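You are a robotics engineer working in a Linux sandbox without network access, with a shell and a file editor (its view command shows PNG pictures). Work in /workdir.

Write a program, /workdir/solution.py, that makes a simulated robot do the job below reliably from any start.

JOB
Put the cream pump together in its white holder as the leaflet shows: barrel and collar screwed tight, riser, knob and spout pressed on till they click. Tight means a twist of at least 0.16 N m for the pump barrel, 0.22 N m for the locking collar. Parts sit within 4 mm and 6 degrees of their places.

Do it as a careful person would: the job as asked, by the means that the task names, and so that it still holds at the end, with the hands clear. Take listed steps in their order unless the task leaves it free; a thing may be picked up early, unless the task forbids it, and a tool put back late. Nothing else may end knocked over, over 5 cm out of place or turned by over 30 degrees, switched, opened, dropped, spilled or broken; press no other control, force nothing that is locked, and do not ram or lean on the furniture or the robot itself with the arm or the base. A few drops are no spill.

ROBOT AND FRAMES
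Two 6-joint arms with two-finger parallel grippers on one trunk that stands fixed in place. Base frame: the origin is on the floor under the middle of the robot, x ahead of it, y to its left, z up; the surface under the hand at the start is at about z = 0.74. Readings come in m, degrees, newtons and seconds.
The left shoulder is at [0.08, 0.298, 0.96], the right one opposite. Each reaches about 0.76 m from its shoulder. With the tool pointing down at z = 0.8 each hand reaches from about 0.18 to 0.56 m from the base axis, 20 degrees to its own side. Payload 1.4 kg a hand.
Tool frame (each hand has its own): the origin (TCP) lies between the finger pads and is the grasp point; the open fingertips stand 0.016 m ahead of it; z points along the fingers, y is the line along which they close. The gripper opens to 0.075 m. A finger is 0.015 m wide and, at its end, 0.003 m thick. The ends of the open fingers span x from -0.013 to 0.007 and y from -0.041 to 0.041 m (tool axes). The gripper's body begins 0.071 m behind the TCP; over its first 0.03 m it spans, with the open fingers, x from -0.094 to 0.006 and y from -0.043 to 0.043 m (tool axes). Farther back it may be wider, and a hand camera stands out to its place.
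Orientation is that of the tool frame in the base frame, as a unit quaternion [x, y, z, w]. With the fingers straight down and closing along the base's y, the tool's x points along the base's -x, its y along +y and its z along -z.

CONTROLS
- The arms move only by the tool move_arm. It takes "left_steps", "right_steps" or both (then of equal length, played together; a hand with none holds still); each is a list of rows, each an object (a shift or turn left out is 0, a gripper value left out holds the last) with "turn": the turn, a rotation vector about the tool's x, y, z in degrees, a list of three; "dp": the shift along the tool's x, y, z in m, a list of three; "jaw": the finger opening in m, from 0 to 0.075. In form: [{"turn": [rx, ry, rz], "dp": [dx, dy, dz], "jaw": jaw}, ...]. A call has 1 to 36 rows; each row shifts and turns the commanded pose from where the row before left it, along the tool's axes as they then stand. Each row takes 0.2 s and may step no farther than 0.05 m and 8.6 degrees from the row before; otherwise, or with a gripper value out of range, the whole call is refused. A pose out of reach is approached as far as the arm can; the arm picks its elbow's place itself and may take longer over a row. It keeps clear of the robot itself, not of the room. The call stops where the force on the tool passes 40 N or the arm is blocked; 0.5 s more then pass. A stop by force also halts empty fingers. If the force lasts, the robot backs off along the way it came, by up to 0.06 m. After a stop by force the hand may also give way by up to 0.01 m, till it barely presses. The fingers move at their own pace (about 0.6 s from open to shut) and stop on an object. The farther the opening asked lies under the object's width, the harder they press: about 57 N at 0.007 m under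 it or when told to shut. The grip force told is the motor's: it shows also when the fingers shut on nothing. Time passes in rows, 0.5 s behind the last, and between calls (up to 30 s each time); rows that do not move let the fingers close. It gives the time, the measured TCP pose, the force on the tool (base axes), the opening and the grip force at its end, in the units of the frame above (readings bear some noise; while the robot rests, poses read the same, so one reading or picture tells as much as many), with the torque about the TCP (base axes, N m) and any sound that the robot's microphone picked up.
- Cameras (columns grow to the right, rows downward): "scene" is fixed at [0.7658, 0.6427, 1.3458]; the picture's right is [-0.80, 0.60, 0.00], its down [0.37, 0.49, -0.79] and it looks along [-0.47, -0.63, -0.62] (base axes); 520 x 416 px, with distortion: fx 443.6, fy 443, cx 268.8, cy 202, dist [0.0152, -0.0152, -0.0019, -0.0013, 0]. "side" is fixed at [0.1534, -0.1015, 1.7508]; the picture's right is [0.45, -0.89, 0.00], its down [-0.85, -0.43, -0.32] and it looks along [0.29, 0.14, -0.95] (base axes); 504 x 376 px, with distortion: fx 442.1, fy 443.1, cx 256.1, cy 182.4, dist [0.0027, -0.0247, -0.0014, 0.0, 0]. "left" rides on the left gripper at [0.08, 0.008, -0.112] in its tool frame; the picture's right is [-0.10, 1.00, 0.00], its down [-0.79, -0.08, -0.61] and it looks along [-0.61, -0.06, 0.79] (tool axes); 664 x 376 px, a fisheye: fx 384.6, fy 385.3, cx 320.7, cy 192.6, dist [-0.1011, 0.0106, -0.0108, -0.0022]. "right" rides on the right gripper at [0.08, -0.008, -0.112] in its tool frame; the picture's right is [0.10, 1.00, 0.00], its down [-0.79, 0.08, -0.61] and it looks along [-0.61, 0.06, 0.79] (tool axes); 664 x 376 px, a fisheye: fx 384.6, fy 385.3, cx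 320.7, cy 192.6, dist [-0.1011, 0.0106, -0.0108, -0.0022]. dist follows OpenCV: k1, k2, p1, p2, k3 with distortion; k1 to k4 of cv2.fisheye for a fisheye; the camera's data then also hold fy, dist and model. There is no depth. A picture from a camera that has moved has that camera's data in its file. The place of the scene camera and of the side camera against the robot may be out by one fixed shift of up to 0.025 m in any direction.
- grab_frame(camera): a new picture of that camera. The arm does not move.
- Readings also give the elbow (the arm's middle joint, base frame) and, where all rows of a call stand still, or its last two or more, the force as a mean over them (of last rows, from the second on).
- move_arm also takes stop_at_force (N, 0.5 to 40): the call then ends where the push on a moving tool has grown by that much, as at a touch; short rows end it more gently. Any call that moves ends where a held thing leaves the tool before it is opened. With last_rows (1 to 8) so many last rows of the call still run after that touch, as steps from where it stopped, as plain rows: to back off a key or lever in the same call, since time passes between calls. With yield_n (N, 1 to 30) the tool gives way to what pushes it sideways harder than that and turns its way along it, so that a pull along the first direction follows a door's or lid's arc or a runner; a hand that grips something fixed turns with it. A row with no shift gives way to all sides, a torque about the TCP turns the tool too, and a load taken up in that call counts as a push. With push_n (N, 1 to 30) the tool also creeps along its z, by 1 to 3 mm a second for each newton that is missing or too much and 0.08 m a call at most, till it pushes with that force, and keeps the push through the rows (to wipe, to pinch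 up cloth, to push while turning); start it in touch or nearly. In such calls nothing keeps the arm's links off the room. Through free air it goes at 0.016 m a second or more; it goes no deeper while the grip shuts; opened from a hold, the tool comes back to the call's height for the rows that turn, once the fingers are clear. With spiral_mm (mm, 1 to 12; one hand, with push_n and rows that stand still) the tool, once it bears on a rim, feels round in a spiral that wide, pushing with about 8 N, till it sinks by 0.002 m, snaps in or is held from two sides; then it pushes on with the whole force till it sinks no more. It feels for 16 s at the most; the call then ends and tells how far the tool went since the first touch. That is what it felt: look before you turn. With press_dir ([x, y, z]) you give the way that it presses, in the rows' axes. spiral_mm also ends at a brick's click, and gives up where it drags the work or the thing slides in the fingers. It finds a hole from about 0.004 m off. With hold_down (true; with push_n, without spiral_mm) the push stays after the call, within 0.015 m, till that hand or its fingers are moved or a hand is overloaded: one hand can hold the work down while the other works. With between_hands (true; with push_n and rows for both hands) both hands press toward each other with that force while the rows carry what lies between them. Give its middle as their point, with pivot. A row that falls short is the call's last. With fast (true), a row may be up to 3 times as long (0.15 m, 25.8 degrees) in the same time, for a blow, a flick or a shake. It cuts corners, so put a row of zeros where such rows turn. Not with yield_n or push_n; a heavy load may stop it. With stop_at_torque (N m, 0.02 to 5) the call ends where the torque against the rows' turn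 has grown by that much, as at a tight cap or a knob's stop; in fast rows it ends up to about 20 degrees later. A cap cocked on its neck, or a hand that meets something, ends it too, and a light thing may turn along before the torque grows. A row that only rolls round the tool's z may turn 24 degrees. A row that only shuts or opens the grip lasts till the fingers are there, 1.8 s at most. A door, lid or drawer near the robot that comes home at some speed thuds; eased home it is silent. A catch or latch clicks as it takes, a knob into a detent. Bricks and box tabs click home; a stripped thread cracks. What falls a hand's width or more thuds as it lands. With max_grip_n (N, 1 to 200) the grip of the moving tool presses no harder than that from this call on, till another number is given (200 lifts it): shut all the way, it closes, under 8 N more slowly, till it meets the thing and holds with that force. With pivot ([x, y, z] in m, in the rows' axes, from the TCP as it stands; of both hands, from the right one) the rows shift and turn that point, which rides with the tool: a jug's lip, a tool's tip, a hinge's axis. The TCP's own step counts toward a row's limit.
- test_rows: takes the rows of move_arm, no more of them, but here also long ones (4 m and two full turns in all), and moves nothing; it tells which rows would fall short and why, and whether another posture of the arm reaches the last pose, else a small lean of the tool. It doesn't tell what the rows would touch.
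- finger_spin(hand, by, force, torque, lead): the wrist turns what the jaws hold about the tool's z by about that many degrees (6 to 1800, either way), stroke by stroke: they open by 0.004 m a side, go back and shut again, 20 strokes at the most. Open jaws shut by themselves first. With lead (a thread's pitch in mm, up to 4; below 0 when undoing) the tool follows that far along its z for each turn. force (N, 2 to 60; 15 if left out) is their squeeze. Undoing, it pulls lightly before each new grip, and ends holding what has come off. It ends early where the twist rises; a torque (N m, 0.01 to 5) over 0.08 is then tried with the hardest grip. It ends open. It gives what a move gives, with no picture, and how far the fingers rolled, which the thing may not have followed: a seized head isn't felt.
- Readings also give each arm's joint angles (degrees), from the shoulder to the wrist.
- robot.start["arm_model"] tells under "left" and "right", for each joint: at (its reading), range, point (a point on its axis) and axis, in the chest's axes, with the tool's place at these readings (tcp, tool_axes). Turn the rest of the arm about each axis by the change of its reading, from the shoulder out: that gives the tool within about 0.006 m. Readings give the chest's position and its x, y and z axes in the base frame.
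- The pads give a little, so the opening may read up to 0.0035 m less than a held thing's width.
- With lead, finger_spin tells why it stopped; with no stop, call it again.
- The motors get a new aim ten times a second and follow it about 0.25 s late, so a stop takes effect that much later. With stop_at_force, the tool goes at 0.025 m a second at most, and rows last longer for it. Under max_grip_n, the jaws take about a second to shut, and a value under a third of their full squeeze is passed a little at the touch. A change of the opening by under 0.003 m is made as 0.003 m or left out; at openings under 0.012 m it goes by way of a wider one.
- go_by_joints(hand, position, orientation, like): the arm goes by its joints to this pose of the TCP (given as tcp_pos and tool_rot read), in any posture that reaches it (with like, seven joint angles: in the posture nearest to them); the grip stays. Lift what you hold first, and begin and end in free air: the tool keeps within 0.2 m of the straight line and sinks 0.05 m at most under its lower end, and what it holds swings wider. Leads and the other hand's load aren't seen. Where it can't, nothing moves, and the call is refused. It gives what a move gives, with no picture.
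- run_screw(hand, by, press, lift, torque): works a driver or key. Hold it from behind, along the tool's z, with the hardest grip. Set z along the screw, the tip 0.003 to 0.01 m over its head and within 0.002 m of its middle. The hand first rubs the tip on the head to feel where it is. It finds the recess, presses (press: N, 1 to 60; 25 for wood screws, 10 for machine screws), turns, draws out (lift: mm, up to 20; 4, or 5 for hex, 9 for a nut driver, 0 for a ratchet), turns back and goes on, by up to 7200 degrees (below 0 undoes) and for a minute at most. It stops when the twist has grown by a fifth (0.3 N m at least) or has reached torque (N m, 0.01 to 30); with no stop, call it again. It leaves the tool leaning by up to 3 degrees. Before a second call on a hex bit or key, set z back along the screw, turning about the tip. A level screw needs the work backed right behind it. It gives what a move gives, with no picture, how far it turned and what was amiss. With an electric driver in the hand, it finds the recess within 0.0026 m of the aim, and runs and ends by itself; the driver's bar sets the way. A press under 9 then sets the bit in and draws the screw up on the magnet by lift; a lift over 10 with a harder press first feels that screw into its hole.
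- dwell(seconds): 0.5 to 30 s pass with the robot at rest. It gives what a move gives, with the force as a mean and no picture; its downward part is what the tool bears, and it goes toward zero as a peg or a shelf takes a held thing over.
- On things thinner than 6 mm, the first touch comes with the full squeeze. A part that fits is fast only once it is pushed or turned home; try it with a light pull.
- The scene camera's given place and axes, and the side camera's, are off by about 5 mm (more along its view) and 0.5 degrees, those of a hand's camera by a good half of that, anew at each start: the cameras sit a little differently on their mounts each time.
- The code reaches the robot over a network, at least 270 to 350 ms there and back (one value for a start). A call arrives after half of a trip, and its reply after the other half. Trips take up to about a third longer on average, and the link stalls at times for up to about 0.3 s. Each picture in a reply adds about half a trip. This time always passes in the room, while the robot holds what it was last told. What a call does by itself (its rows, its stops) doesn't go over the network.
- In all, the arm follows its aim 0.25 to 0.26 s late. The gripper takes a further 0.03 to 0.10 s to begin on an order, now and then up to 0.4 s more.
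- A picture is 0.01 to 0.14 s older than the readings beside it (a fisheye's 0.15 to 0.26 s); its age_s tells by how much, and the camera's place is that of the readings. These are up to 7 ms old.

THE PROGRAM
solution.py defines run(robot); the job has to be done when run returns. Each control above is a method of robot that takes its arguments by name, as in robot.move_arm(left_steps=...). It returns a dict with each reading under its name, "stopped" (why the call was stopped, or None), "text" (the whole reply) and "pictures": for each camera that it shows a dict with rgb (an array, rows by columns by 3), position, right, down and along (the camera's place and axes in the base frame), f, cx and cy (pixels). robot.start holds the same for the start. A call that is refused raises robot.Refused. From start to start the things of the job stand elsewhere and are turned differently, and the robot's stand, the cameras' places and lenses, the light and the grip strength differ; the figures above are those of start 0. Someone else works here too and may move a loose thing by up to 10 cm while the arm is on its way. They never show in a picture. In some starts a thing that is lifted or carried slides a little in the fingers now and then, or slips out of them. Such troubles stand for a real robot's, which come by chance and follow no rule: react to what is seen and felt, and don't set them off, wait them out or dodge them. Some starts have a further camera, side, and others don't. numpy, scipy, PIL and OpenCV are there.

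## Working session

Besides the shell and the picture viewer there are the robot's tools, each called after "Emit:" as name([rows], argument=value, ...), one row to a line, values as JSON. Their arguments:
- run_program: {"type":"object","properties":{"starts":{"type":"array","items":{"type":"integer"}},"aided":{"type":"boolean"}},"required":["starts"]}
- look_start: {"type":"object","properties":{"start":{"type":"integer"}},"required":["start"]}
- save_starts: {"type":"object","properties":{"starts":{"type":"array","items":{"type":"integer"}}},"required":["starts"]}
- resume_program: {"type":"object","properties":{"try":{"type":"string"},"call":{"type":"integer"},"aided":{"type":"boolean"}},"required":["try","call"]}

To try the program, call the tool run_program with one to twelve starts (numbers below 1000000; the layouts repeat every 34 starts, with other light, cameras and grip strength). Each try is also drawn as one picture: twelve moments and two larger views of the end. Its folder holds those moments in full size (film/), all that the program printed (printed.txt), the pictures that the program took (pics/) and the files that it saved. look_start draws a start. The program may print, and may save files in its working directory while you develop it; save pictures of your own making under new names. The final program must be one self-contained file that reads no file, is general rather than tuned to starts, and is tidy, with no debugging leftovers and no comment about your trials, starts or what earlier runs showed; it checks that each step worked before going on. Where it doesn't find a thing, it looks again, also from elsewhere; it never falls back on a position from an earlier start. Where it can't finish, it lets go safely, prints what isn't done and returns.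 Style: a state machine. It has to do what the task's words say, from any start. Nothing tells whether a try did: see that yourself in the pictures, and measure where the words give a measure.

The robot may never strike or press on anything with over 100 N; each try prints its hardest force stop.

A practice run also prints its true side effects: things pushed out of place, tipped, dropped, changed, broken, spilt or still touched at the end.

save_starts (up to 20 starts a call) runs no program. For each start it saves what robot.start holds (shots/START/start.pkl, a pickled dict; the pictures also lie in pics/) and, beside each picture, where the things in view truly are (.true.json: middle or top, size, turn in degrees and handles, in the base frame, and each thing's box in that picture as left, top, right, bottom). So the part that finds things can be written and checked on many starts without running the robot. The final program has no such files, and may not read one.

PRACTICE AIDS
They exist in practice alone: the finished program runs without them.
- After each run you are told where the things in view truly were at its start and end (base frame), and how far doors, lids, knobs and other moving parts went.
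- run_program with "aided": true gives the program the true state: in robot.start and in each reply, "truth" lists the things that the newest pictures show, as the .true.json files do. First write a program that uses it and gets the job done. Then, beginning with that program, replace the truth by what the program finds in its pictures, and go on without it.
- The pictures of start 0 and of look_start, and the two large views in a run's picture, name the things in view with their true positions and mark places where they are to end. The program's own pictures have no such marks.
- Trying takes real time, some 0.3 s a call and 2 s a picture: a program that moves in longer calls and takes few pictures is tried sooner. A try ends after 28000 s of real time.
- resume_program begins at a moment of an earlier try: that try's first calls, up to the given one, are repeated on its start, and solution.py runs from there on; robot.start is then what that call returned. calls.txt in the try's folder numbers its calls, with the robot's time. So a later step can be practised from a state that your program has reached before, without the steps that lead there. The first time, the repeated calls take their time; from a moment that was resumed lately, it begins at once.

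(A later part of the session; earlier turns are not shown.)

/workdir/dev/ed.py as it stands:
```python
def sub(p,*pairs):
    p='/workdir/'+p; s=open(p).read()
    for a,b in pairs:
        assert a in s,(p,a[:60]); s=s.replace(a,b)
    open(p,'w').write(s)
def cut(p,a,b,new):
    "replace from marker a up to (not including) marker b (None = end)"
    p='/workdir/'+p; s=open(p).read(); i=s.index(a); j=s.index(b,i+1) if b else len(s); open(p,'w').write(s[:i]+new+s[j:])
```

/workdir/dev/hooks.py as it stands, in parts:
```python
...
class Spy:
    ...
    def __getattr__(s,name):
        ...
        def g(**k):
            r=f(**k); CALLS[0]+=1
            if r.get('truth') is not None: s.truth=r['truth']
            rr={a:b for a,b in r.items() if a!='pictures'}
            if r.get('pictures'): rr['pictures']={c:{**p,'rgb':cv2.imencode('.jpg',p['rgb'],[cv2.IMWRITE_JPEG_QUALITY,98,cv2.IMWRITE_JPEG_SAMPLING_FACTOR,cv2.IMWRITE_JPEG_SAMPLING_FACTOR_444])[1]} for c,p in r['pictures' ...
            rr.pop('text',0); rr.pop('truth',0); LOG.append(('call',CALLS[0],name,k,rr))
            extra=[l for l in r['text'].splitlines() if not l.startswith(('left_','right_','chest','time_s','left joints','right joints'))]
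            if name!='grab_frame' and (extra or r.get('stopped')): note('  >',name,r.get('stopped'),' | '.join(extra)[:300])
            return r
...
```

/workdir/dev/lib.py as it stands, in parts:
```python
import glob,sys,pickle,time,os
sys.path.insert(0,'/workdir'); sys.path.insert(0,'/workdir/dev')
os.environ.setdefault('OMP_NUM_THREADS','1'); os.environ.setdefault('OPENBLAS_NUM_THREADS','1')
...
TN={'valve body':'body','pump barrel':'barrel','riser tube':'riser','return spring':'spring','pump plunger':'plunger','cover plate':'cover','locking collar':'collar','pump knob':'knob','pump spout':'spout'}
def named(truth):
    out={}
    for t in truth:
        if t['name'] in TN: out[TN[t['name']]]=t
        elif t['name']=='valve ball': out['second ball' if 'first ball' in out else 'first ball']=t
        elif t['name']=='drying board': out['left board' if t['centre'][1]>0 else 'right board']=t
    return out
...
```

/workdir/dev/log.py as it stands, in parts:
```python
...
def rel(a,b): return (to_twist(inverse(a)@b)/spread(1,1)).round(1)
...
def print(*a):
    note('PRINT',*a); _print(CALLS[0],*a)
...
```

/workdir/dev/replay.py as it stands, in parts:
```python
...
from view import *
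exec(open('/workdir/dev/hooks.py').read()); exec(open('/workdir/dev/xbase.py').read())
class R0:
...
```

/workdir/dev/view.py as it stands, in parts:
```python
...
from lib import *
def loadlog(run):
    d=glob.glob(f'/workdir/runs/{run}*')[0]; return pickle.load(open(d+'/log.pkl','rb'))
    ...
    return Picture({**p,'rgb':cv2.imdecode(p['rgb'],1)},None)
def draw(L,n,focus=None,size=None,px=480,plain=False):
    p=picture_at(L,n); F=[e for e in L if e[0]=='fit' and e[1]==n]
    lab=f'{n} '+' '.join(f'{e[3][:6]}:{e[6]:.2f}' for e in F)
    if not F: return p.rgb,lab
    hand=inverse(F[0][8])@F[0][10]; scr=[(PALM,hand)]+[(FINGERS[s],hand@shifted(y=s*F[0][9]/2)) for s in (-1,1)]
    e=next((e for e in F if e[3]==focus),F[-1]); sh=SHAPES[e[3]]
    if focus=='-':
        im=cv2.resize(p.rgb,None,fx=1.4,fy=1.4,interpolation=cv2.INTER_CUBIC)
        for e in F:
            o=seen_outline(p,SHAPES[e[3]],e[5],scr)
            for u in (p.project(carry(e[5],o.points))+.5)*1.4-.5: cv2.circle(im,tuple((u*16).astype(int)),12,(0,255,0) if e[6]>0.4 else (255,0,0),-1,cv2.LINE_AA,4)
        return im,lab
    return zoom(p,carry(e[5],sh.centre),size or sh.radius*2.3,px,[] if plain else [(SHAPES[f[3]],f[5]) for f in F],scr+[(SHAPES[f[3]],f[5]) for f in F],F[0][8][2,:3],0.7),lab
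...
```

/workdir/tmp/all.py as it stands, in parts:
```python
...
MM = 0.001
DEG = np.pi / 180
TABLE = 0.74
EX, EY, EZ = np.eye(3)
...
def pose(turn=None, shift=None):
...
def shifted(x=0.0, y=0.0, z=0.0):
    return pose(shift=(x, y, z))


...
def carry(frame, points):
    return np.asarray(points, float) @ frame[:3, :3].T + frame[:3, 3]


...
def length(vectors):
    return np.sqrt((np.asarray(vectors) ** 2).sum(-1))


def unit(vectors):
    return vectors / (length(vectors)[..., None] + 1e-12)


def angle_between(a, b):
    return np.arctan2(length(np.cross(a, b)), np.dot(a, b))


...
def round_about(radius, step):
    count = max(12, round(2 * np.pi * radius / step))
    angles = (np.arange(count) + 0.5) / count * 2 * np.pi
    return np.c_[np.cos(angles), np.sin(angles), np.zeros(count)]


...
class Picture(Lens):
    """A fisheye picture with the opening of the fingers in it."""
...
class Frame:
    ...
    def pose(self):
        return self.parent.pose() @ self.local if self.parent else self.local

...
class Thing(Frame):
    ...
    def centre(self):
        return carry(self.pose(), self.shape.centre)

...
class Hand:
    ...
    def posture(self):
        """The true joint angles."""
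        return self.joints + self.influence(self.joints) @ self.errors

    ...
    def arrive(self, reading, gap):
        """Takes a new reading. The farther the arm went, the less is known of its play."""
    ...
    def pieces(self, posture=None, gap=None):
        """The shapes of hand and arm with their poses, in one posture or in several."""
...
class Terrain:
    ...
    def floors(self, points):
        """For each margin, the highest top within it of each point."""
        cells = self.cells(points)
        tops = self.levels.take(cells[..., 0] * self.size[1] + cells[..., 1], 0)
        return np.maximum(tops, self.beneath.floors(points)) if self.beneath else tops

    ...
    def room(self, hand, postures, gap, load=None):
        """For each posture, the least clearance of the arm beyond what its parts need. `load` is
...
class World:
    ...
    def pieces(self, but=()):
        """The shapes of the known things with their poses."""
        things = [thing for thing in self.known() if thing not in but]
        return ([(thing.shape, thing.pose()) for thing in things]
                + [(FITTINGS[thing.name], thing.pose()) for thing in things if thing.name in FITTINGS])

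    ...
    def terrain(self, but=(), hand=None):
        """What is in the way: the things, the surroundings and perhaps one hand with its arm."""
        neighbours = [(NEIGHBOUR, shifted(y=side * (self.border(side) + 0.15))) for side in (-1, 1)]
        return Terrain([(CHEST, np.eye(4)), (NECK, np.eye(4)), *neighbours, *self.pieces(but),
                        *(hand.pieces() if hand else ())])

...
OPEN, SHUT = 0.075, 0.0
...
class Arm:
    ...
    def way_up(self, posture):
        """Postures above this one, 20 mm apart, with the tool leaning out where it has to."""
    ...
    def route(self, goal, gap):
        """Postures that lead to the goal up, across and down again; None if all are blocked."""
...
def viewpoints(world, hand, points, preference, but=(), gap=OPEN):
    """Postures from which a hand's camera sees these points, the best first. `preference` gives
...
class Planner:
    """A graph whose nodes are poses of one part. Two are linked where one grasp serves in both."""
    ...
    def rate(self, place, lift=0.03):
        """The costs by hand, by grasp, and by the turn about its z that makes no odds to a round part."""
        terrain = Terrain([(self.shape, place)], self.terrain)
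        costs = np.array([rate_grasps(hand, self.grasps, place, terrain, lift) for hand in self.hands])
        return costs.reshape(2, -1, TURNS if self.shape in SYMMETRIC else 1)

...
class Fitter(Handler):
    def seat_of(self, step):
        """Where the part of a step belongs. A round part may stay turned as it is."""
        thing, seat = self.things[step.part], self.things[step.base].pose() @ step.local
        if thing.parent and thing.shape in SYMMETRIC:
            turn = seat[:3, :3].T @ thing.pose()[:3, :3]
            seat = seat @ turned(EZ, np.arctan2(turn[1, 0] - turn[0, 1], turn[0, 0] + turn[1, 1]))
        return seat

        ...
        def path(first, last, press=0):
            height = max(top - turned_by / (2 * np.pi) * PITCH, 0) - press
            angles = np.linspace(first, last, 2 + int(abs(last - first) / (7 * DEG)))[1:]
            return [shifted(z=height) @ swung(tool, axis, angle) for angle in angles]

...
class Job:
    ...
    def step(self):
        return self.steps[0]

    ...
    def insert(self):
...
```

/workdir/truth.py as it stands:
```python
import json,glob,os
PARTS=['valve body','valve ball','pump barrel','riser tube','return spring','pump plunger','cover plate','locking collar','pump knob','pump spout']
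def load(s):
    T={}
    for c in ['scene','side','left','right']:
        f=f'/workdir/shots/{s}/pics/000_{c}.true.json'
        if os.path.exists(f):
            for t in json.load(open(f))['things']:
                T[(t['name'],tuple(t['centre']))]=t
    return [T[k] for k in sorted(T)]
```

```bash
cd /workdir && python - <<'EOF'
import sys; sys.path.insert(0,'/workdir/dev')
from ed import *
s=open('/workdir/dev/hooks.py').read()
i=s.index("            if r.get('pictures')"); j=s.index("\n",i)
s=s[:i]+"            if r.get('pictures'): rr['pictures']={c:{a:b for a,b in p.items() if a!='rgb'} for c,p in r['pictures'].items()}"+s[j:]
open('/workdir/dev/hooks.py','w').write(s)
EOF
cat > dev/snap.py <<'EOF'
from view import *
import io
def thaw(L,call,state=None,robot=None):
    e=[e for e in L if e[0]=='snap' and e[1]==call and state in (None,e[2])][-1]
    class U(pickle.Unpickler):
        def persistent_load(s,k): return robot if k=='ROBOT' else Exception if k=='REFUSED' else eval(k)
        def find_class(s,m,n): return globals()[n] if n in globals() and not m.startswith(('numpy','builtins')) else super().find_class(m,n)
    return U(io.BytesIO(e[3])).load()
def tilt(t): return angle_between(t[:3,2],-EZ)/DEG
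def topview(W,centre,size=0.3,n=430):
    ter=W.terrain(); g=np.moveaxis(np.mgrid[size/2:-size/2:n*1j,size/2:-size/2:n*1j],0,-1)+centre[:2]
    h=ter.floors(g)[...,0]; return cv2.applyColorMap(np.uint8(np.clip(np.sqrt(np.maximum(h-TABLE,0)/0.2),0,1)*255),cv2.COLORMAP_TURBO)[...,::-1].copy()
EOF
ls runs/031_start0/pics | sed -n 8,16p; head -8 runs/031_start0/calls.txt | cut -c1-150; cat > dev/q1.py <<'EOF'
from snap import *
for run,call in (('031_start0',451),('031_start3',535),('031_start4',910)):
    J=thaw(loadlog(run),call,'plan'); W=J.world; st=J.step; P=Planner(W,W.things['collar']); seat=J.fitter.seat_of(st)
    print(run,np.isfinite(P.start).sum((1,2)))
    for z,lift in ((0,70.5),(0,30),(0,0),(9,0)):
        c=P.rate(seat@shifted(z=z*MM),lift*MM); n=np.isfinite(c).sum(-1); print('  ',z,lift,n.max(1),[int(round(tilt(seat@P.grasps[k*24].tool))) for k in n.argmax(1)])
    print('  cover',rel(W.things['body'].pose(),W.things['cover'].pose()))
EOF
cd dev && python q1.py; grep -B6 -A6 "stopped in row" ../runs/031_start3/notes.txt | cut -c1-250; awk '$1>=36 && $1<=125' ../runs/031_start6/notes.txt | grep -v "look" | cut -c1-170;  awk '$1>=309 && $1<=313' ../runs/031_start6/notes.txt | cut -c1-170
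```

```text
000_side.png
002_left.json
002_left.png
004_right.json
004_right.png
010_left.json
010_left.png
012_left.json
012_left.png
1 1.6 s move_arm
2 1.9 s grab_frame
3 3.5 s move_arm
4 3.9 s grab_frame
5 6.6 s move_arm
6 9.0 s move_arm
7 12.5 s move_arm
8 12.8 s grab_frame
031_start0 [5 4]
   0 70.5 [3 2] [80, 40]
   0 30 [3 3] [80, 30]
   0 0 [3 3] [80, 30]
   9 0 [12 10] [30, 50]
  cover [-1.318 10.097  0.202 -2.706  0.81  96.148]
031_start3 [294 198]
   0 70.5 [3 2] [80, 50]
   0 30 [4 3] [80, 40]
   0 0 [6 3] [10, 40]
   9 0 [15  8] [10, 50]
  cover [-0.085 10.026  0.316 -1.968  0.656 95.873]
031_start4 [  5 195]
   0 70.5 [5 7] [60, 20]
   0 30 [6 7] [10, 20]
   0 0 [6 7] [20, 20]
   9 0 [15 16] [20, 0]
  cover [ 1.322 10.268  0.135 -1.034 -0.581 95.373]
47     look l second ball 0.48/14 second ball [457. 115. 762.] t0 y0
49     look l second ball 0.62/14 second ball [457. 115. 762.] t0 y0
51   < grip strain [ 1.4 -0.1  0.5] F [-5.  3.  2.] gap 11.9 off [ 0.   0.   0.  -0.4  0.4 -0. ]
53     look l second ball 0.63/9 [ -65.4 -157.7    5.6    0.8   -0.1   19.7]
53 == shift body t=138 cpu=57
55     look l second ball 0.49/9 [ -65.4 -157.8    5.6    0.6   -0.1   19.6]
61   > move_arm stopped in row 1 (left hand): the force on the tool passed its limit at 40 N (the readings are from after the stop); the commanded pose is now the measured one stops so far: 1, the hardest at 40 N | stopped in row 1 (left hand): the f
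62   > move_arm None stops so far: 1, the hardest at 40 N
63   > move_arm None stops so far: 1, the hardest at 40 N
64     look l second ball 0.51/12 second ball [411. 231. 754.] t1 y30
64 == plan body t=153 cpu=58
64   plan body [708. 369. 761.] t0 y69 | left cost 7.6 at [35.  0. 33.] tilt 50>50 ('to', array([374.,  12., 740.]), np.float64(1.0))
64 == fetch body t=153 cpu=64
42      holder [ 439. -100.  748.] t1 y-90
42      left board [400. 146. 744.] t0 y-90
42      right board [ 375. -323.  744.] t0 y-97
42      leaflet [ 736. -162.  870.] t1 y-91
42      body [375. 249. 769.] t1 y99
42      first ball [455. 295. 747.] t0 y0
42      second ball [519.  -5. 747.] t0 y0
42      barrel [213.  45. 760.] t90 y106
42      riser [ 425. -328.  811.] t0 y-96
42      spring [ 582. -103.  768.] t0 y0
42      plunger [552. 262. 778.] t1 y-0
42      cover [ 553. -390.  748.] t0 y108
42      collar [ 353. -327.  757.] t4 y0
42      knob [ 364. -494.  751.] t0 y-0
42      spout [ 418. -403.  779.] t2 y-97
42 == plan body t=96 cpu=56
42   plan body [375. 249. 769.] t1 y99 | left cost 4.1 at [35.  0. 33.] tilt 39>39 seat
42 == fetch body t=96 cpu=57
50   < grip strain [-0.3  1.  -1. ] F [ 3. -2. -0.] gap 30.8 off [ 0.1  0.4  0.1 -1.3  0.3  1.4]
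52 == insert body t=140 cpu=58
55   < watch right False
67   < offer None [-0.   0.1  0.1  0.2 -0.2 12.8] strain [-0.  -0.1 -0.1] F [ 1.  1. -1.] gap 30.8
68   > feel [ 0.2 -0.2  0.1  0.9  1.3 11.5] strain [ 1.4 -0.6  4.9] F [ 3. -2.  0.] gap 30.8
76   < feel False [ 0.2 -0.5  0.   7.3  3.7 10.7] strain [ 1.4 -3.3  2.5] F [-12.  10.  -1.] gap 30.8
76   < lower False [ 0.2 -0.5  0.   7.3  3.7 10.7] strain [ 1.4 -3.3  2.5] F [-12.  10.  -1.] gap 30.8
79   < watch right False
86   < offer None [ 0.   0.1  0.  -0.  -0.4 12.2] strain [-0.4 -0.1 -0.7] F [-6.  4. -2.] gap 30.8
87   > feel [ 0.  -0.2  0.1  0.5  0.6  9.9] strain [ 0.6 -0.5  3.8] F [ 8. -5.  3.] gap 30.8
95   < feel False [-0.1  0.   0.3  4.9  2.6  9.8] strain [ 0.2 -1.4  3. ] F [-8.  7.  2.] gap 30.8
95   < lower False [-0.1  0.   0.3  4.9  2.6  9.8] strain [ 0.2 -1.4  3. ] F [-8.  7.  2.] gap 30.8
98   < watch right False
107   < offer None [ 0.2 -0.1 -0.1  0.3 -0.2 13. ] strain [ 0.  -0.3 -0. ] F [-10.   9.   0.] gap 30.8
109   > feel [-0.7 -0.4  0.1  0.9 -2.6  9.3] strain [-1.7 -0.7  5.4] F [-1.  2.  5.] gap 30.8
117   < feel False [-0.5 -0.2  0.1  4.3  1.5  9.6] strain [-1.4 -0.9  3.5] F [-8.  7.  2.] gap 30.8
117   < lower False [-0.5 -0.2  0.1  4.3  1.5  9.6] strain [-1.4 -0.9  3.5] F [-8.  7.  2.] gap 30.8
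120 PRINT Setback: the body does not go in.
120 == recover body t=246 cpu=63
309   < measure True [0. 0. 0. 0. 0. 0.] strain [ 0.2  0.2 -0.3] F [-0. -1. -1.] gap 23.2
309 == advance second ball t=578 cpu=95
309 PRINT The second ball is in place.
309 == plan barrel t=578 cpu=95
309   plan barrel [214.  44. 760.] t90 y-163 | left cost 7.4 at [ 0.  0. 50.] tilt 18>10 ('to', array([410., 140., 768.]), np.float64(0.0))
309 == fetch barrel t=578 cpu=103
310   > move_arm None left hand out of reach, approached as far as the arm can: row 19 (row 19: the arm would meet the other arm; short by 0.018 m and 4.0 degrees)
311     look l barrel 0.57/39 barrel [214.  44. 760.] t90 y-163
312   > move_arm None left hand out of reach, approached as far as the arm can: row 1 (row 1: the arm would meet the other arm; short by 0.014 m and 1.0 degrees)
312 PRINT Setback: the left hand met something.
312 == recover barrel t=592 cpu=103
313   > move_arm None left hand out of reach, approached as far as the arm can: row 10 (row 10: joint 4 at its end (1 is at the shoulder); short by 0.005 m and 0.0 degree
```

```bash
cd /workdir/dev && cat > rd.py <<'EOF'
"rd.py RUN from to: readings"
from view import *
L=loadlog(sys.argv[1])
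for e in L:
    if e[0]=='call' and int(sys.argv[2])<=e[1]<=int(sys.argv[3]) and e[2]=='move_arm':
        n='left' if 'left_steps' in e[3] else 'right'; r=e[4]; R=e[3][n+'_steps']
        print(e[1],n[0],len(R),'rows',(np.array(r[n+'_tcp_pos'])*1e3).round(1),'F',np.round(r[n+'_force']),'T',np.round(r[n+'_wrist_torque'],2),'gap %.1f'%(r[n+'_finger_gap']*1e3),np.round(r[n+'_joint angles']),r.get('heard') or '',(r['stopped'] or '')[:30])
EOF
python rd.py 031_start3 54 63; python rd.py 031_start6 306 313; python - <<'EOF'
from view import *
L=loadlog('031_start6'); C={e[1]:e for e in L if e[0]=='call'}; print(C[310][4]['right_tcp_pos'],C[310][4]['right_joint angles'],list(C[310][4]))
EOF
python view.py 031_start6 54,66,85,106 body 0.2; ls ../runs/031_start6/film
```

```text
54 l 8 rows [400.9 229.3 789.6] F [ 5. -1. -2.] T [-0.05  0.02 -0.03] gap 11.9 [ 12.  29.   0. 113.  27.  89.  -4.]  
56 l 2 rows [403.3 228.7 775.4] F [ 0. -1.  2.] T [-0.01  0.05 -0.03] gap 11.9 [ 12.  31.   0. 114.  24.  89.  -4.]  
57 l 1 rows [403.3 229.3 771.4] F [-2. -0.  2.] T [0.02 0.09 0.01] gap 11.9 [ 12.  32.   0. 114.  23.  89.  -4.]  
58 l 1 rows [402.9 228.8 769.6] F [ 0. -1.  2.] T [-0.05  0.02 -0.02] gap 11.9 [ 12.  32.   0. 114.  23.  89.  -4.]  
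59 l 1 rows [402.8 228.4 767.4] F [-2.  1.  1.] T [ 0.    0.03 -0.01] gap 11.9 [ 12.  32.   0. 114.  22.  89.  -4.]  
60 l 1 rows [402.4 227.2 765.3] F [-0.  1.  2.] T [-0.04  0.08 -0.05] gap 12.2 [ 12.  33.   0. 114.  22.  89.  -4.]  
61 l 1 rows [403.6 227.5 764.9] F [ 3. -0.  1.] T [-0.01 -0.04  0.05] gap 12.4 [ 12.  33.   0. 114.  22.  89.  -4.]  stopped in row 1 (left hand): 
62 l 1 rows [403.9 227.1 765.3] F [ 0. -0. -0.] T [ 0.01 -0.01  0.01] gap 23.0 [ 12.  33.   0. 114.  22.  89.  -4.]  
63 l 4 rows [404.1 227.3 803. ] F [ 2. -0. -2.] T [-0.03 -0.04 -0.03] gap 23.0 [ 12.  28.   0. 111.  30.  89.  -4.]  
306 r 1 rows [ 437.9 -128.3  810.3] F [-1.  0.  1.] T [-0.02  0.01  0.01] gap 12.2 [ 35.  39.   0.  95.  44. 101. -86.]  
307 r 1 rows [ 438.5 -127.2  811.4] F [-1.  0. -1.] T [-0.01 -0.03  0.  ] gap 12.2 [ 35.  39.   0.  94.  45. 101. -86.]  
308 r 1 rows [ 438.6 -127.1  811.4] F [-1. -1. -0.] T [0.02 0.02 0.03] gap 23.2 [ 35.  39.   0.  94.  45. 101. -86.]  
309 r 4 rows [ 440.3 -126.5  849.4] F [-0. -1. -1.] T [ 0.07 -0.02  0.01] gap 23.2 [ 35.  35.   0.  91.  51. 101. -86.]  
310 l 22 rows [217.4  39.1 966.6] F [-4.  5. -2.] T [ 0.03 -0.03  0.03] gap 52.8 [ 56.  21.   0.  83.  81.  78. -24.]  
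312 l 12 rows [217.7  38.9 966.2] F [-3.  3. -2.] T [0.04 0.   0.04] gap 52.8 [ 56.  22.   0.  83.  81.  78. -24.]  
313 l 36 rows [ 214.5   45.3 1007.6] F [ 4. -5.  1.] T [0.04 0.01 0.04] gap 52.8 [ 56.  18.   0.  78.  88.  79. -24.]  
[0.4406, -0.126, 0.8502] [35.0, 35.2, 0.0, 91.2, 51.1, 101.2, -85.8] ['stopped', 'time_s', 'left_tcp_pos', 'left_tool_rot', 'left_force', 'left_wrist_torque', 'left_finger_gap', 'left_finger_force', 'left_joint angles', 'left_elbow', 'left hand out of reach, approached as far as the arm can', 'right_tcp_pos', 'right_tool_rot', 'right_force', 'right_wrist_torque', 'right_finger_gap', 'right_finger_force', 'right_joint angles', 'right_elbow', "left joints allow a turn about the tool's z of", 'chest position', 'chest axes']
00_0s.png
01_47s.png
02_131s.png
03_188s.png
04_297s.png
05_417s.png
06_636s.png
07_884s.png
08_1101s.png
09_1287s.png
10_1588s.png
11_1832s.pngTraceback (most recent call last):
  File "/workdir/dev/view.py", line 23, in <module>
    R=[draw(L,int(n.rstrip('p')),focus,size,plain=n.endswith('p')) for n in sys.argv[2].split(',')]
       ~~~~^^^^^^^^^^^^^^^^^^^^^^^^^^^^^^^^^^^^^^^^^^^^^^^^^^^^^^^
  File "/workdir/dev/view.py", line 9, in draw
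    p=picture_at(L,n); F=[e for e in L if e[0]=='fit' and e[1]==n]
  File "/workdir/dev/view.py", line 6, in picture_at
    e=next(e for e in L if e[0]=='call' and e[1]==n); cam,p=next(iter(e[4]['pictures'].items()))
                                                                      ~~~~^^^^^^^^^^^^
KeyError: 'pictures'
```

```bash
cd /workdir/dev && python - <<'EOF'
from ed import *
cut('dev/view.py','def loadlog','def draw','''class Log(list): pass
def loadlog(run):
    d=glob.glob(f'/workdir/runs/{run}*')[0]; L=Log(pickle.load(open(d+'/log.pkl','rb'))); L.dir=d; return L
def picture_at(L,n):
    e=next(e for e in L if e[0]=='call' and e[1]>=n and 'pictures' in e[4]); cam,p=next(iter(e[4]['pictures'].items()))
    return Picture({**p,'rgb':cv2.imread('%s/pics/%03d_%s.png'%(L.dir,e[1],cam))[...,::-1].copy()},None)
''')
sub('dev/view.py',("    p=picture_at(L,n); F","    n=next(e[1] for e in L if e[0]=='call' and e[1]>=n and 'pictures' in e[4]); p=picture_at(L,n); F"))
EOF
awk '$1>=50 && $1<=120' ../runs/031_start6/notes.txt | grep "look" | cut -c1-170; python view.py 031_start6 52,62,82,103 body 0.22; awk '$1>=121 && $1<=240' ../runs/031_start6/notes.txt | grep -E "plan|<|>" | cut -c1-170
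```

```text
52     look l body 0.59/116 [ -20.1 -138.4    7.3   46.7  -10.1   10.2]
55     look l body 0.51/113 [ -19.8 -140.4    6.7   47.1   -9.8   11.6]
56     look l holder 0.38/50 body 0.51/113 [-0.1 -0.3  0.3 -6.8  8.  21.8]
62     look l holder 0.46/60 body 0.50/113 [ 0.1  0.5 -1.6 -0.3 -0.3 14.4]
79     look l body 0.50/113 [ -19.6 -140.5    6.5   47.2   -9.7   11.5]
80     look l holder 0.34/40 body 0.49/113 [ 0.3 -0.7 -0.2  8.9  4.4 21.6]
86     look l holder 0.47/60 body 0.50/114 [ 0.   0.1  0.  -0.  -0.4 13.2]
98     look l body 0.50/113 [ -19.6 -140.4    6.4   47.2   -9.7   11.4]
99     look l holder 0.40/41 body 0.50/114 [ 0.1  0.   0.2  6.1  4.6 20.6]
105     look l holder 0.41/52 body 0.50/114 [ 0.6 -0.3 -0.1  1.1  2.  16.3]
107     look l holder 0.43/57 body 0.50/113 [ 0.2 -0.1 -0.1  0.3 -0.2 14. ]
120     look l body 0.49/114 [ -19.5 -140.4    6.4   47.3   -9.6   11.4]
174 == plan body t=370 cpu=85
174   plan body [373. 244. 769.] t0 y100 | left cost 4.1 at [35.  0. 33.] tilt 40>40 seat
183   < grip strain [1.3 0.5 0.2] F [-2.  1.  0.] gap 30.8 off [-0.  -0.  -0.  -0.1  0.   0.1]
188   < watch right False
206   < offer None [-0.2  0.1  0.1 -0.8 -0.8 12.1] strain [-0.3  0.3 -0.4] F [-3.  2. -2.] gap 30.8
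208   > feel [-0.1  0.   0.3  0.4 -0.4  8.2] strain [ 0.3 -0.9  5.4] F [-6.  6.  6.] gap 30.8
216   < feel False [-0.3  0.   0.1  4.2  2.6  9.2] strain [ 0.2 -0.8  4. ] F [-8.  7.  1.] gap 30.8
216   < lower False [-0.3  0.   0.1  4.2  2.6  9.2] strain [ 0.2 -0.8  4. ] F [-8.  7.  1.] gap 30.8
219   < watch right False
225   < offer None [-0.   0.2 -0.2 -0.1  0.1 12.4] strain [-0.  -0.  -0.3] F [ 6. -4. -2.] gap 30.8
227   > feel [-0.2  0.  -0.3 -0.8 -0.6  6.1] strain [-0.6  0.7  3.6] F [ 9. -6.  3.] gap 30.8
231   < feel True [-0.1 -0.2 -0.6 -0.8 -1.4  4.2] strain [-0.1 -0.1  1.3] F [-6.  4. -3.] gap 30.8
233   < lower True [-0.2 -0.1 -0.7 -0.7 -2.  -0.3] strain [-0.7 -0.4  2.7] F [ 4. -2.  1.] gap 30.8
237   < measure True [-0.3 -0.1 -0.9 -1.4 -0.5 -0.1] strain [ 0.5 -0.5 -0.2] F [ 3. -3. -2.] gap 41.8
237 == plan first ball t=482 cpu=90
237   plan first ball [455. 295. 747.] t0 y-0 | left cost 2.4 at [0. 0. 7.] tilt 20>20 seat[ WARN:0@0.352] global loadsave.cpp:275 findDecoder imread_('/workdir/runs/031_start6/pics/052_left.png'): can't open/read file: check file path/integrity
Traceback (most recent call last):
  File "/workdir/dev/view.py", line 24, in <module>
    R=[draw(L,int(n.rstrip('p')),focus,size,plain=n.endswith('p')) for n in sys.argv[2].split(',')]
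       ~~~~^^^^^^^^^^^^^^^^^^^^^^^^^^^^^^^^^^^^^^^^^^^^^^^^^^^^^^^
  File "/workdir/dev/view.py", line 10, in draw
    n=next(e[1] for e in L if e[0]=='call' and e[1]>=n and 'pictures' in e[4]); p=picture_at(L,n); F=[e for e in L if e[0]=='fit' and e[1]==n]
                                                                                  ~~~~~~~~~~^^^^^
  File "/workdir/dev/view.py", line 8, in picture_at
    return Picture({**p,'rgb':cv2.imread('%s/pics/%03d_%s.png'%(L.dir,e[1],cam))[...,::-1].copy()},None)
                              ~~~~~~~~~~~~~~~~~~~~~~~~~~~~~~~~~~~~~~~~~~~~~~~~~~^^^^^^^^^^
TypeError: 'NoneType' object is not subscriptable
```

```bash
cd /workdir/dev && ls ../runs/031_start6/pics/*.png | xargs -n1 basename | tr '\n' ' ' | cut -c1-900; ls ../runs/031_start6/pics/*.png | wc -l; grep -c grab ../runs/031_start6/calls.txt; sed -n 50,58p ../runs/031_start6/calls.txt
```

```text
000_left.png 000_right.png 000_scene.png 000_side.png 002_left.png 004_right.png 010_left.png 012_left.png 015_left.png 017_left.png 021_left.png 024_left.png 026_left.png 029_left.png 033_right.png 036_right.png 038_right.png 041_right.png 045_right.png 048_right.png 050_right.png 053_right.png 058_left.png 061_left.png 063_left.png 067_left.png 071_left.png 072_left.png 079_left.png 098_left.png 099_left.png 106_left.png 120_left.png 121_left.png 128_left.png 130_left.png 145_left.png 163_left.png 167_left.png 169_left.png 171_left.png 174_left.png 177_left.png 179_left.png 182_left.png 184_left.png 187_right.png 190_right.png 192_right.png 194_right.png 198_right.png 200_right.png 202_right.png 204_right.png 209_left.png 211_left.png 213_left.png 218_left.png 221_left.png 222_left.png 229_left.png 235_left.png 254_left.png 255_left.png 261_left.png 273_left.png 275_left.png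 279_left.p
240
236
50 138.6 s move_arm
51 140.1 s move_arm
52 140.5 s grab_frame
53 149.1 s move_arm
54 150.2 s move_arm
55 150.6 s grab_frame
56 151.8 s grab_frame
57 153.4 s move_arm
58 154.6 s move_arm
```

```bash
cd /workdir/dev && python - <<'EOF'
from ed import *
cut('dev/view.py','def picture_at','def draw','''def picture_at(L,n):
    G=[e for e in L if e[0]=='call' and 'pictures' in e[4]]; k=next(k for k,e in enumerate(G) if e[1]>=n); cam,p=next(iter(G[k][4]['pictures'].items()))
    F=sorted(glob.glob(L.dir+'/pics/*.png'),key=lambda f:int(os.path.basename(f).split('_')[0]))[-len(G):]; assert F[k].endswith(cam+'.png')
    return Picture({**p,'rgb':cv2.imread(F[k])[...,::-1].copy()},None)
''')
EOF
python view.py 031_start6 52,62,86,107,52p,62p,86p,107p body 0.22
```

```text
(no output)
```

View /workdir/tmp/a.png

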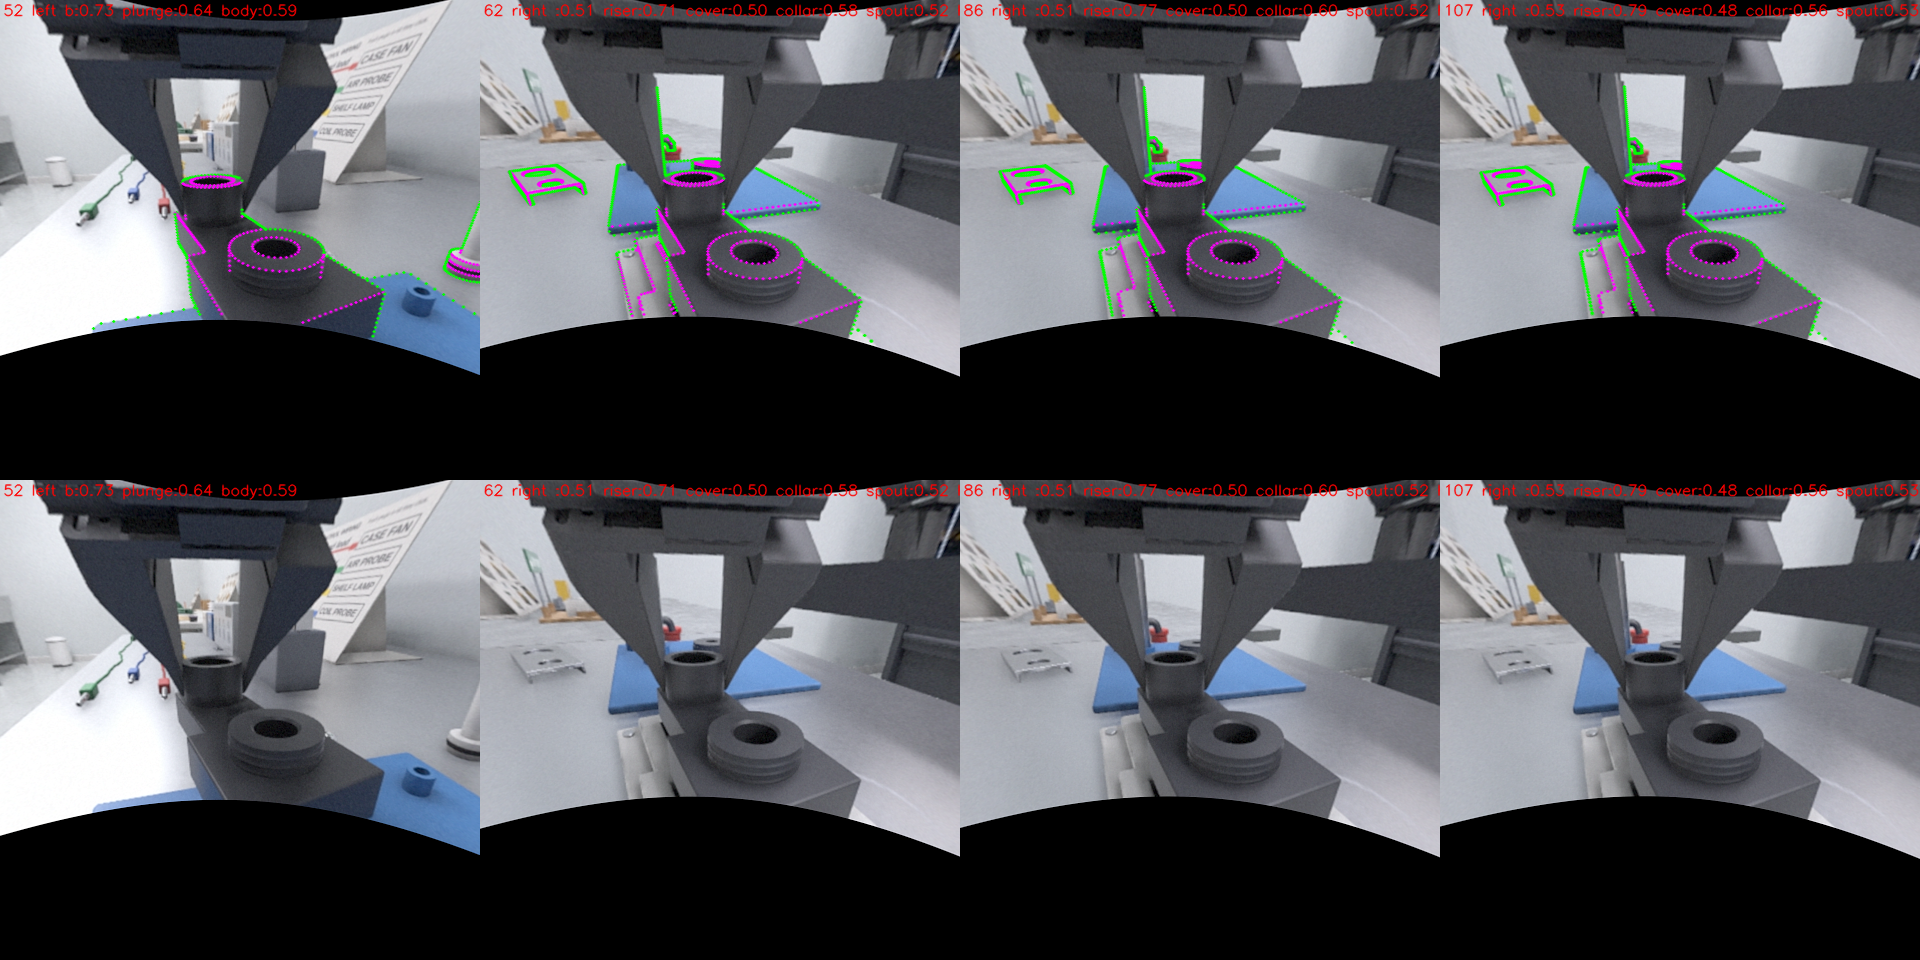

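```bash
cd /workdir/dev && cat >> snap.py <<'EOF'
def at_call(W,L,n):
    r=[e for e in L if e[0]=='call' and e[1]<=n and e[2]=='move_arm'][-1][4]
    for name,h in W.hands.items(): h.arrive(pose(Rotation.from_quat(r[name+'_tool_rot']).as_matrix(),r[name+'_tcp_pos']),r[name+'_finger_gap'])
EOF
cat > q2.py <<'EOF'
from snap import *
L=loadlog('031_start6'); J=thaw(L,52,'insert'); W=J.world; at_call(W,L,54); F=J.fitter; arm=J.arm; step=J.step
ring = round_about(0.02, 0.016) * 0.02
points = carry(F.seat_of(step), np.vstack([ring + EZ * (step.clear + z) * MM for z in (-25, 25)]))
theirs = unit((points.mean(0) - arm.hand.camera.pose()[:3,3]) * (1, 1, 0))
def preference(views): return 1.5 * ((views @ theirs) / length(views[:, :2])) ** 2 + 4 * (views[:, 2] + .45) ** 2
P=viewpoints(W,arm.partner.hand,points,preference,[W.things['holder'],W.things['body']]); print(len(P))
ter=W.terrain([],arm.hand); h=arm.partner.hand
print('left',arm.hand.posture()/DEG,'now',ter.room(h,arm.partner.way_up(h.posture()),OPEN)*1e3)
for p in P[:8]:
    print((p/DEG).round(),(ter.room(h,arm.partner.way_up(p),OPEN)*1e3).round(),arm.partner.route(p,OPEN) is not None)
g=np.moveaxis(np.mgrid[0.85:0:-0.001,0.6:-0.6:-0.001],0,-1); hh=ter.floors(g)[...,0]
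im=cv2.applyColorMap(np.uint8(np.clip(np.sqrt(np.maximum(hh-TABLE,0)/0.5),0,1)*255),cv2.COLORMAP_TURBO)
for post,col in ((h.posture(),(255,255,255)),(P[0],(0,0,0))):
  for sh,pl in h.pieces(post):
    for x,y,z in carry(pl,sh.skin)[::3]: cv2.circle(im,(int((0.6-y)*1e3),int((0.85-x)*1e3)),1,col,-1)
cv2.imwrite('/workdir/tmp/a.png',im)
EOF
python q2.py
```

```text
0
left [-42.805  69.632  39.358  51.425  33.981  56.648] now [20. 20. 20. 20.]Traceback (most recent call last):
  File "/workdir/dev/q2.py", line 14, in <module>
    for post,col in ((h.posture(),(255,255,255)),(P[0],(0,0,0))):
                                                  ~^^^
IndexError: list index out of range
```

```bash
cd /workdir; ls -l --time-style=full-iso solution.py runs/031_start*/film.png runs/031_start*/solution.py runs/031_start*/pics/000_left.png runs/031_start*/log.pkl | awk '{print $7,$9}' | cut -c1-8,19-; for s in 0 1 2 3 4 6; do echo $s $(wc -l < runs/031_start$s/calls.txt) $(grep -c grab runs/031_start$s/calls.txt) $(grep "==" runs/031_start$s/notes.txt | tail -1); done
```

```text
00:00:00 runs/031_start0/film.png
14:09:49 runs/031_start0/log.pkl
00:00:00 runs/031_start0/pics/000_left.png
13:44:34 runs/031_start0/solution.py
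00:00:00 runs/031_start1/film.png
14:19:00 runs/031_start1/log.pkl
00:00:00 runs/031_start1/pics/000_left.png
13:44:02 runs/031_start1/solution.py
00:00:00 runs/031_start2/film.png
14:14:56 runs/031_start2/log.pkl
00:00:00 runs/031_start2/pics/000_left.png
13:44:02 runs/031_start2/solution.py
00:00:00 runs/031_start3/film.png
14:12:29 runs/031_start3/log.pkl
00:00:00 runs/031_start3/pics/000_left.png
13:44:00 runs/031_start3/solution.py
00:00:00 runs/031_start4/film.png
14:43:05 runs/031_start4/log.pkl
00:00:00 runs/031_start4/pics/000_left.png
13:44:30 runs/031_start4/solution.py
00:00:00 runs/031_start6/film.png
14:14:39 runs/031_start6/log.pkl
00:00:00 runs/031_start6/pics/000_left.png
13:44:03 runs/031_start6/solution.py
13:38:26 solution.py
0 740 231 740 == finish collar t=1494 cpu=176
1 957 279 956 == finish barrel t=2013 cpu=309
2 815 251 814 == finish barrel t=1853 cpu=275
3 824 256 824 == finish collar t=1683 cpu=195
4 1643 366 1643 == finish spout t=3009 cpu=266
6 807 236 806 == finish barrel t=1827 cpu=279
```

```bash
cd /workdir/dev && cat > q3.py <<'EOF'
from lib import *
rows=[]
for s in range(34):
    T=load(s); N=named(T); plug=[t for t in T if t['name']=='red plug']; tick=[t for t in T if t['name']=='yellow price ticket']
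    if plug: hx,hy=plug[0]['centre'][0]+0.104,plug[0]['centre'][1]-0.557
    elif tick: hx,hy=tick[0]['centre'][0]+0.038,tick[0]['centre'][1]+0.73
    else: print(s,'?'); continue
    P={n:(t['centre'][0]-hx,t['centre'][1]-hy,t['centre'][0]) for n,t in N.items() if 'board' not in n}
    lo=min(P,key=lambda n:P[n][1]); hi=max(P,key=lambda n:P[n][1]); far=max(P,key=lambda n:P[n][0]); near=min(P,key=lambda n:P[n][2])
    rows.append((P[lo][1],P[hi][1],P[far][0],P[near][2],P[far][2])); print(s,'%.2f %.2f|%s %.2f %s %.2f|%s %.2f (%.2f)|%s %.2f'%(hx,hy,lo[:5],P[lo][1],hi[:5],P[hi][1],far[:5],P[far][0],P[far][2],near[:5],P[near][2]),end='\n' if s%2 else '    ')
print(np.min(rows,0),np.max(rows,0))
import collections
O=collections.defaultdict(list)
for s in range(34):
    T=load(s); plug=[t for t in T if t['name']=='red plug']
    if plug:
        for t in T:
            if t['name'] not in TN and t['name'] not in('valve ball','drying board','leaflet'): O[t['name']].append((t['centre'][0]-plug[0]['centre'][0]-.104,t['centre'][1]-plug[0]['centre'][1]+.557,*t['size']))
for k,v in O.items(): print(k,np.mean(v,0),len(v))
EOF
python q3.py
```

```text
0 0.49 0.00|spout -0.31 first 0.39|plung 0.13 (0.62)|sprin 0.30    1 0.49 0.00|cover -0.43 secon 0.36|plung 0.17 (0.66)|first 0.30
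2 0.39 -0.05|spout -0.31 secon 0.33|colla 0.18 (0.57)|body 0.21    3 0.49 0.05|cover -0.43 body 0.32|body 0.21 (0.70)|plung 0.30
4 0.39 -0.05|knob -0.33 body 0.26|secon 0.13 (0.52)|knob 0.21    5 ?
6 0.44 -0.10|knob -0.39 first 0.39|sprin 0.14 (0.58)|barre 0.21    7 0.49 -0.10|spout -0.32 plung 0.41|colla 0.12 (0.61)|body 0.30
8 0.39 -0.05|spout -0.34 body 0.44|body 0.13 (0.52)|first 0.21    9 0.44 -0.10|cover -0.34 secon 0.34|secon 0.12 (0.56)|knob 0.26
10 ?
11 ?
12 0.49 0.00|cover -0.34 plung 0.39|colla 0.15 (0.64)|cover 0.31    13 0.54 -0.05|knob -0.39 plung 0.42|sprin 0.10 (0.64)|colla 0.34
14 0.44 -0.10|spout -0.35 barre 0.29|barre 0.13 (0.57)|body 0.28    15 0.44 -0.05|spout -0.33 secon 0.37|colla 0.11 (0.55)|body 0.25
16 ?
17 0.44 0.00|cover -0.41 sprin 0.41|secon 0.19 (0.63)|knob 0.26
18 ?
19 0.49 0.00|knob -0.33 sprin 0.41|plung 0.15 (0.63)|knob 0.29
20 0.39 -0.15|cover -0.37 barre 0.36|body 0.17 (0.56)|barre 0.25    21 0.39 -0.15|cover -0.35 barre 0.38|body 0.20 (0.59)|knob 0.22
22 0.49 0.05|knob -0.39 body 0.38|knob 0.16 (0.65)|sprin 0.31    23 0.44 -0.05|cover -0.35 secon 0.34|secon 0.14 (0.58)|cover 0.27
24 0.39 0.00|cover -0.42 body 0.39|sprin 0.12 (0.51)|colla 0.24    25 0.39 -0.05|spout -0.33 body 0.45|sprin 0.16 (0.55)|plung 0.22
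26 0.49 0.00|knob -0.34 body 0.30|body 0.18 (0.67)|plung 0.34    27 ?
28 0.49 0.05|colla -0.37 body 0.43|knob 0.19 (0.68)|barre 0.33    29 0.54 0.00|colla -0.36 body 0.41|secon 0.09 (0.63)|colla 0.36
30 0.39 -0.10|cover -0.33 plung 0.30|secon 0.11 (0.50)|knob 0.21    31 ?
32 ?
33 ?
[-0.434  0.255  0.09   0.208  0.499] [-0.312  0.452  0.21   0.365  0.698]
green plug [-0.188  0.557  0.014  0.014  0.068] 19
red plug [-0.104  0.557  0.014  0.014  0.068] 19
yellow price ticket [-0.038 -0.73   0.032  0.003  0.04 ] 6
blue plug [-0.146  0.627  0.014  0.014  0.068] 5
yellow plug [-0.062  0.627  0.014  0.014  0.068] 5
```

```bash
cd /workdir/dev && cat > q4.py <<'EOF'
from snap import *
from scipy.spatial import cKDTree
NM=['cam','palm','f-','f+','upper','fore','wrist']
def dist(W):
    A,B=([carry(p,s.skin) for s,p in h.pieces(h.joints)] for h in W.hands.values())
    return sorted((round(cKDTree(a).query(b)[0].min()*1e3),NM[i],NM[j]) for i,a in enumerate(A) for j,b in enumerate(B))[:2]
for run in ('031_start6','031_start0','031_start4'):
    L=loadlog(run); W=thaw(L,[e[1] for e in L if e[0]=='snap'][1]).world
    for h in W.hands.values(): h.base.local=h.nominal.base
    if run[-1]=='6': at_call(W,L,312); print(dist(W),[(h.joints/DEG).round() for h in W.hands.values()])
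    for e in L:
        if e[0]=='note' and '< offer' in e[2]: at_call(W,L,e[1]); print(e[1],dist(W)[0],end=' ')
    print()
EOF
python q4.py; grep -h "out of reach" ../runs/031_*/notes.txt | cut -c1-200
```

```text
[(5, 'wrist', 'fore'), (5, 'wrist', 'wrist')] [array([-56.,  22.,  83.,  81.,  11.,  24.]), array([ 35.,  35.,  91.,  51.,  11., -86.])]
67 (179, 'wrist', 'palm') 86 (181, 'wrist', 'palm') 107 (182, 'wrist', 'palm') 206 (193, 'wrist', 'palm') 225 (195, 'wrist', 'palm') 270 (182, 'wrist', 'palm') 304 (296, 'palm', 'wrist') 405 (37, 'f-', 'f+') 
62 (227, 'wrist', 'palm') 90 (240, 'wrist', 'palm') 124 (245, 'cam', 'palm') 157 (49, 'palm', 'f+') 288 (72, 'f-', 'f+') 329 (55, 'palm', 'f+') 359 (59, 'palm', 'f+') 416 (20, 'f-', 'palm') 
61 (144, 'wrist', 'palm') 98 (155, 'wrist', 'palm') 125 (151, 'wrist', 'palm') 182 (60, 'f-', 'f+') 298 (307, 'palm', 'palm') 347 (51, 'f-', 'palm') 406 (47, 'f-', 'palm') 452 (48, 'palm', 'f+') 503 (21, 'f-', 'f-') 580 (78, 'f-', 'cam') 648 (63, 'f+', 'palm') 781 (19, 'f+', 'f+') 852 (68, 'f-', 'f+') 945 (230, 'f-', 'f+') 1145 (27, 'f-', 'f-') 1218 (4, 'f-', 'wrist') 
310   > move_arm None left hand out of reach, approached as far as the arm can: row 19 (row 19: the arm would meet the other arm; short by 0.018 m and 4.0 degrees)
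312   > move_arm None left hand out of reach, approached as far as the arm can: row 1 (row 1: the arm would meet the other arm; short by 0.014 m and 1.0 degrees)
313   > move_arm None left hand out of reach, approached as far as the arm can: row 10 (row 10: joint 4 at its end (1 is at the shoulder); short by 0.005 m and 0.0 degrees)
314   > move_arm None left hand out of reach, approached as far as the arm can: row 2 (row 2: joint 4 at its end (1 is at the shoulder); short by 0.007 m and 0.0 degrees)
315   > move_arm None left hand out of reach, approached as far as the arm can: row 1 (row 1: joint 4 at its end (1 is at the shoulder); short by 0.024 m and 2.0 degrees)
317   > move_arm None left hand out of reach, approached as far as the arm can: row 1 (row 1: joint 4 at its end (1 is at the shoulder); short by 0.019 m and 5.0 degrees)
319   > move_arm None left hand out of reach, approached as far as the arm can: row 1 (row 1: joint 4 at its end (1 is at the shoulder); short by 0.014 m and 4.0 degrees)
```

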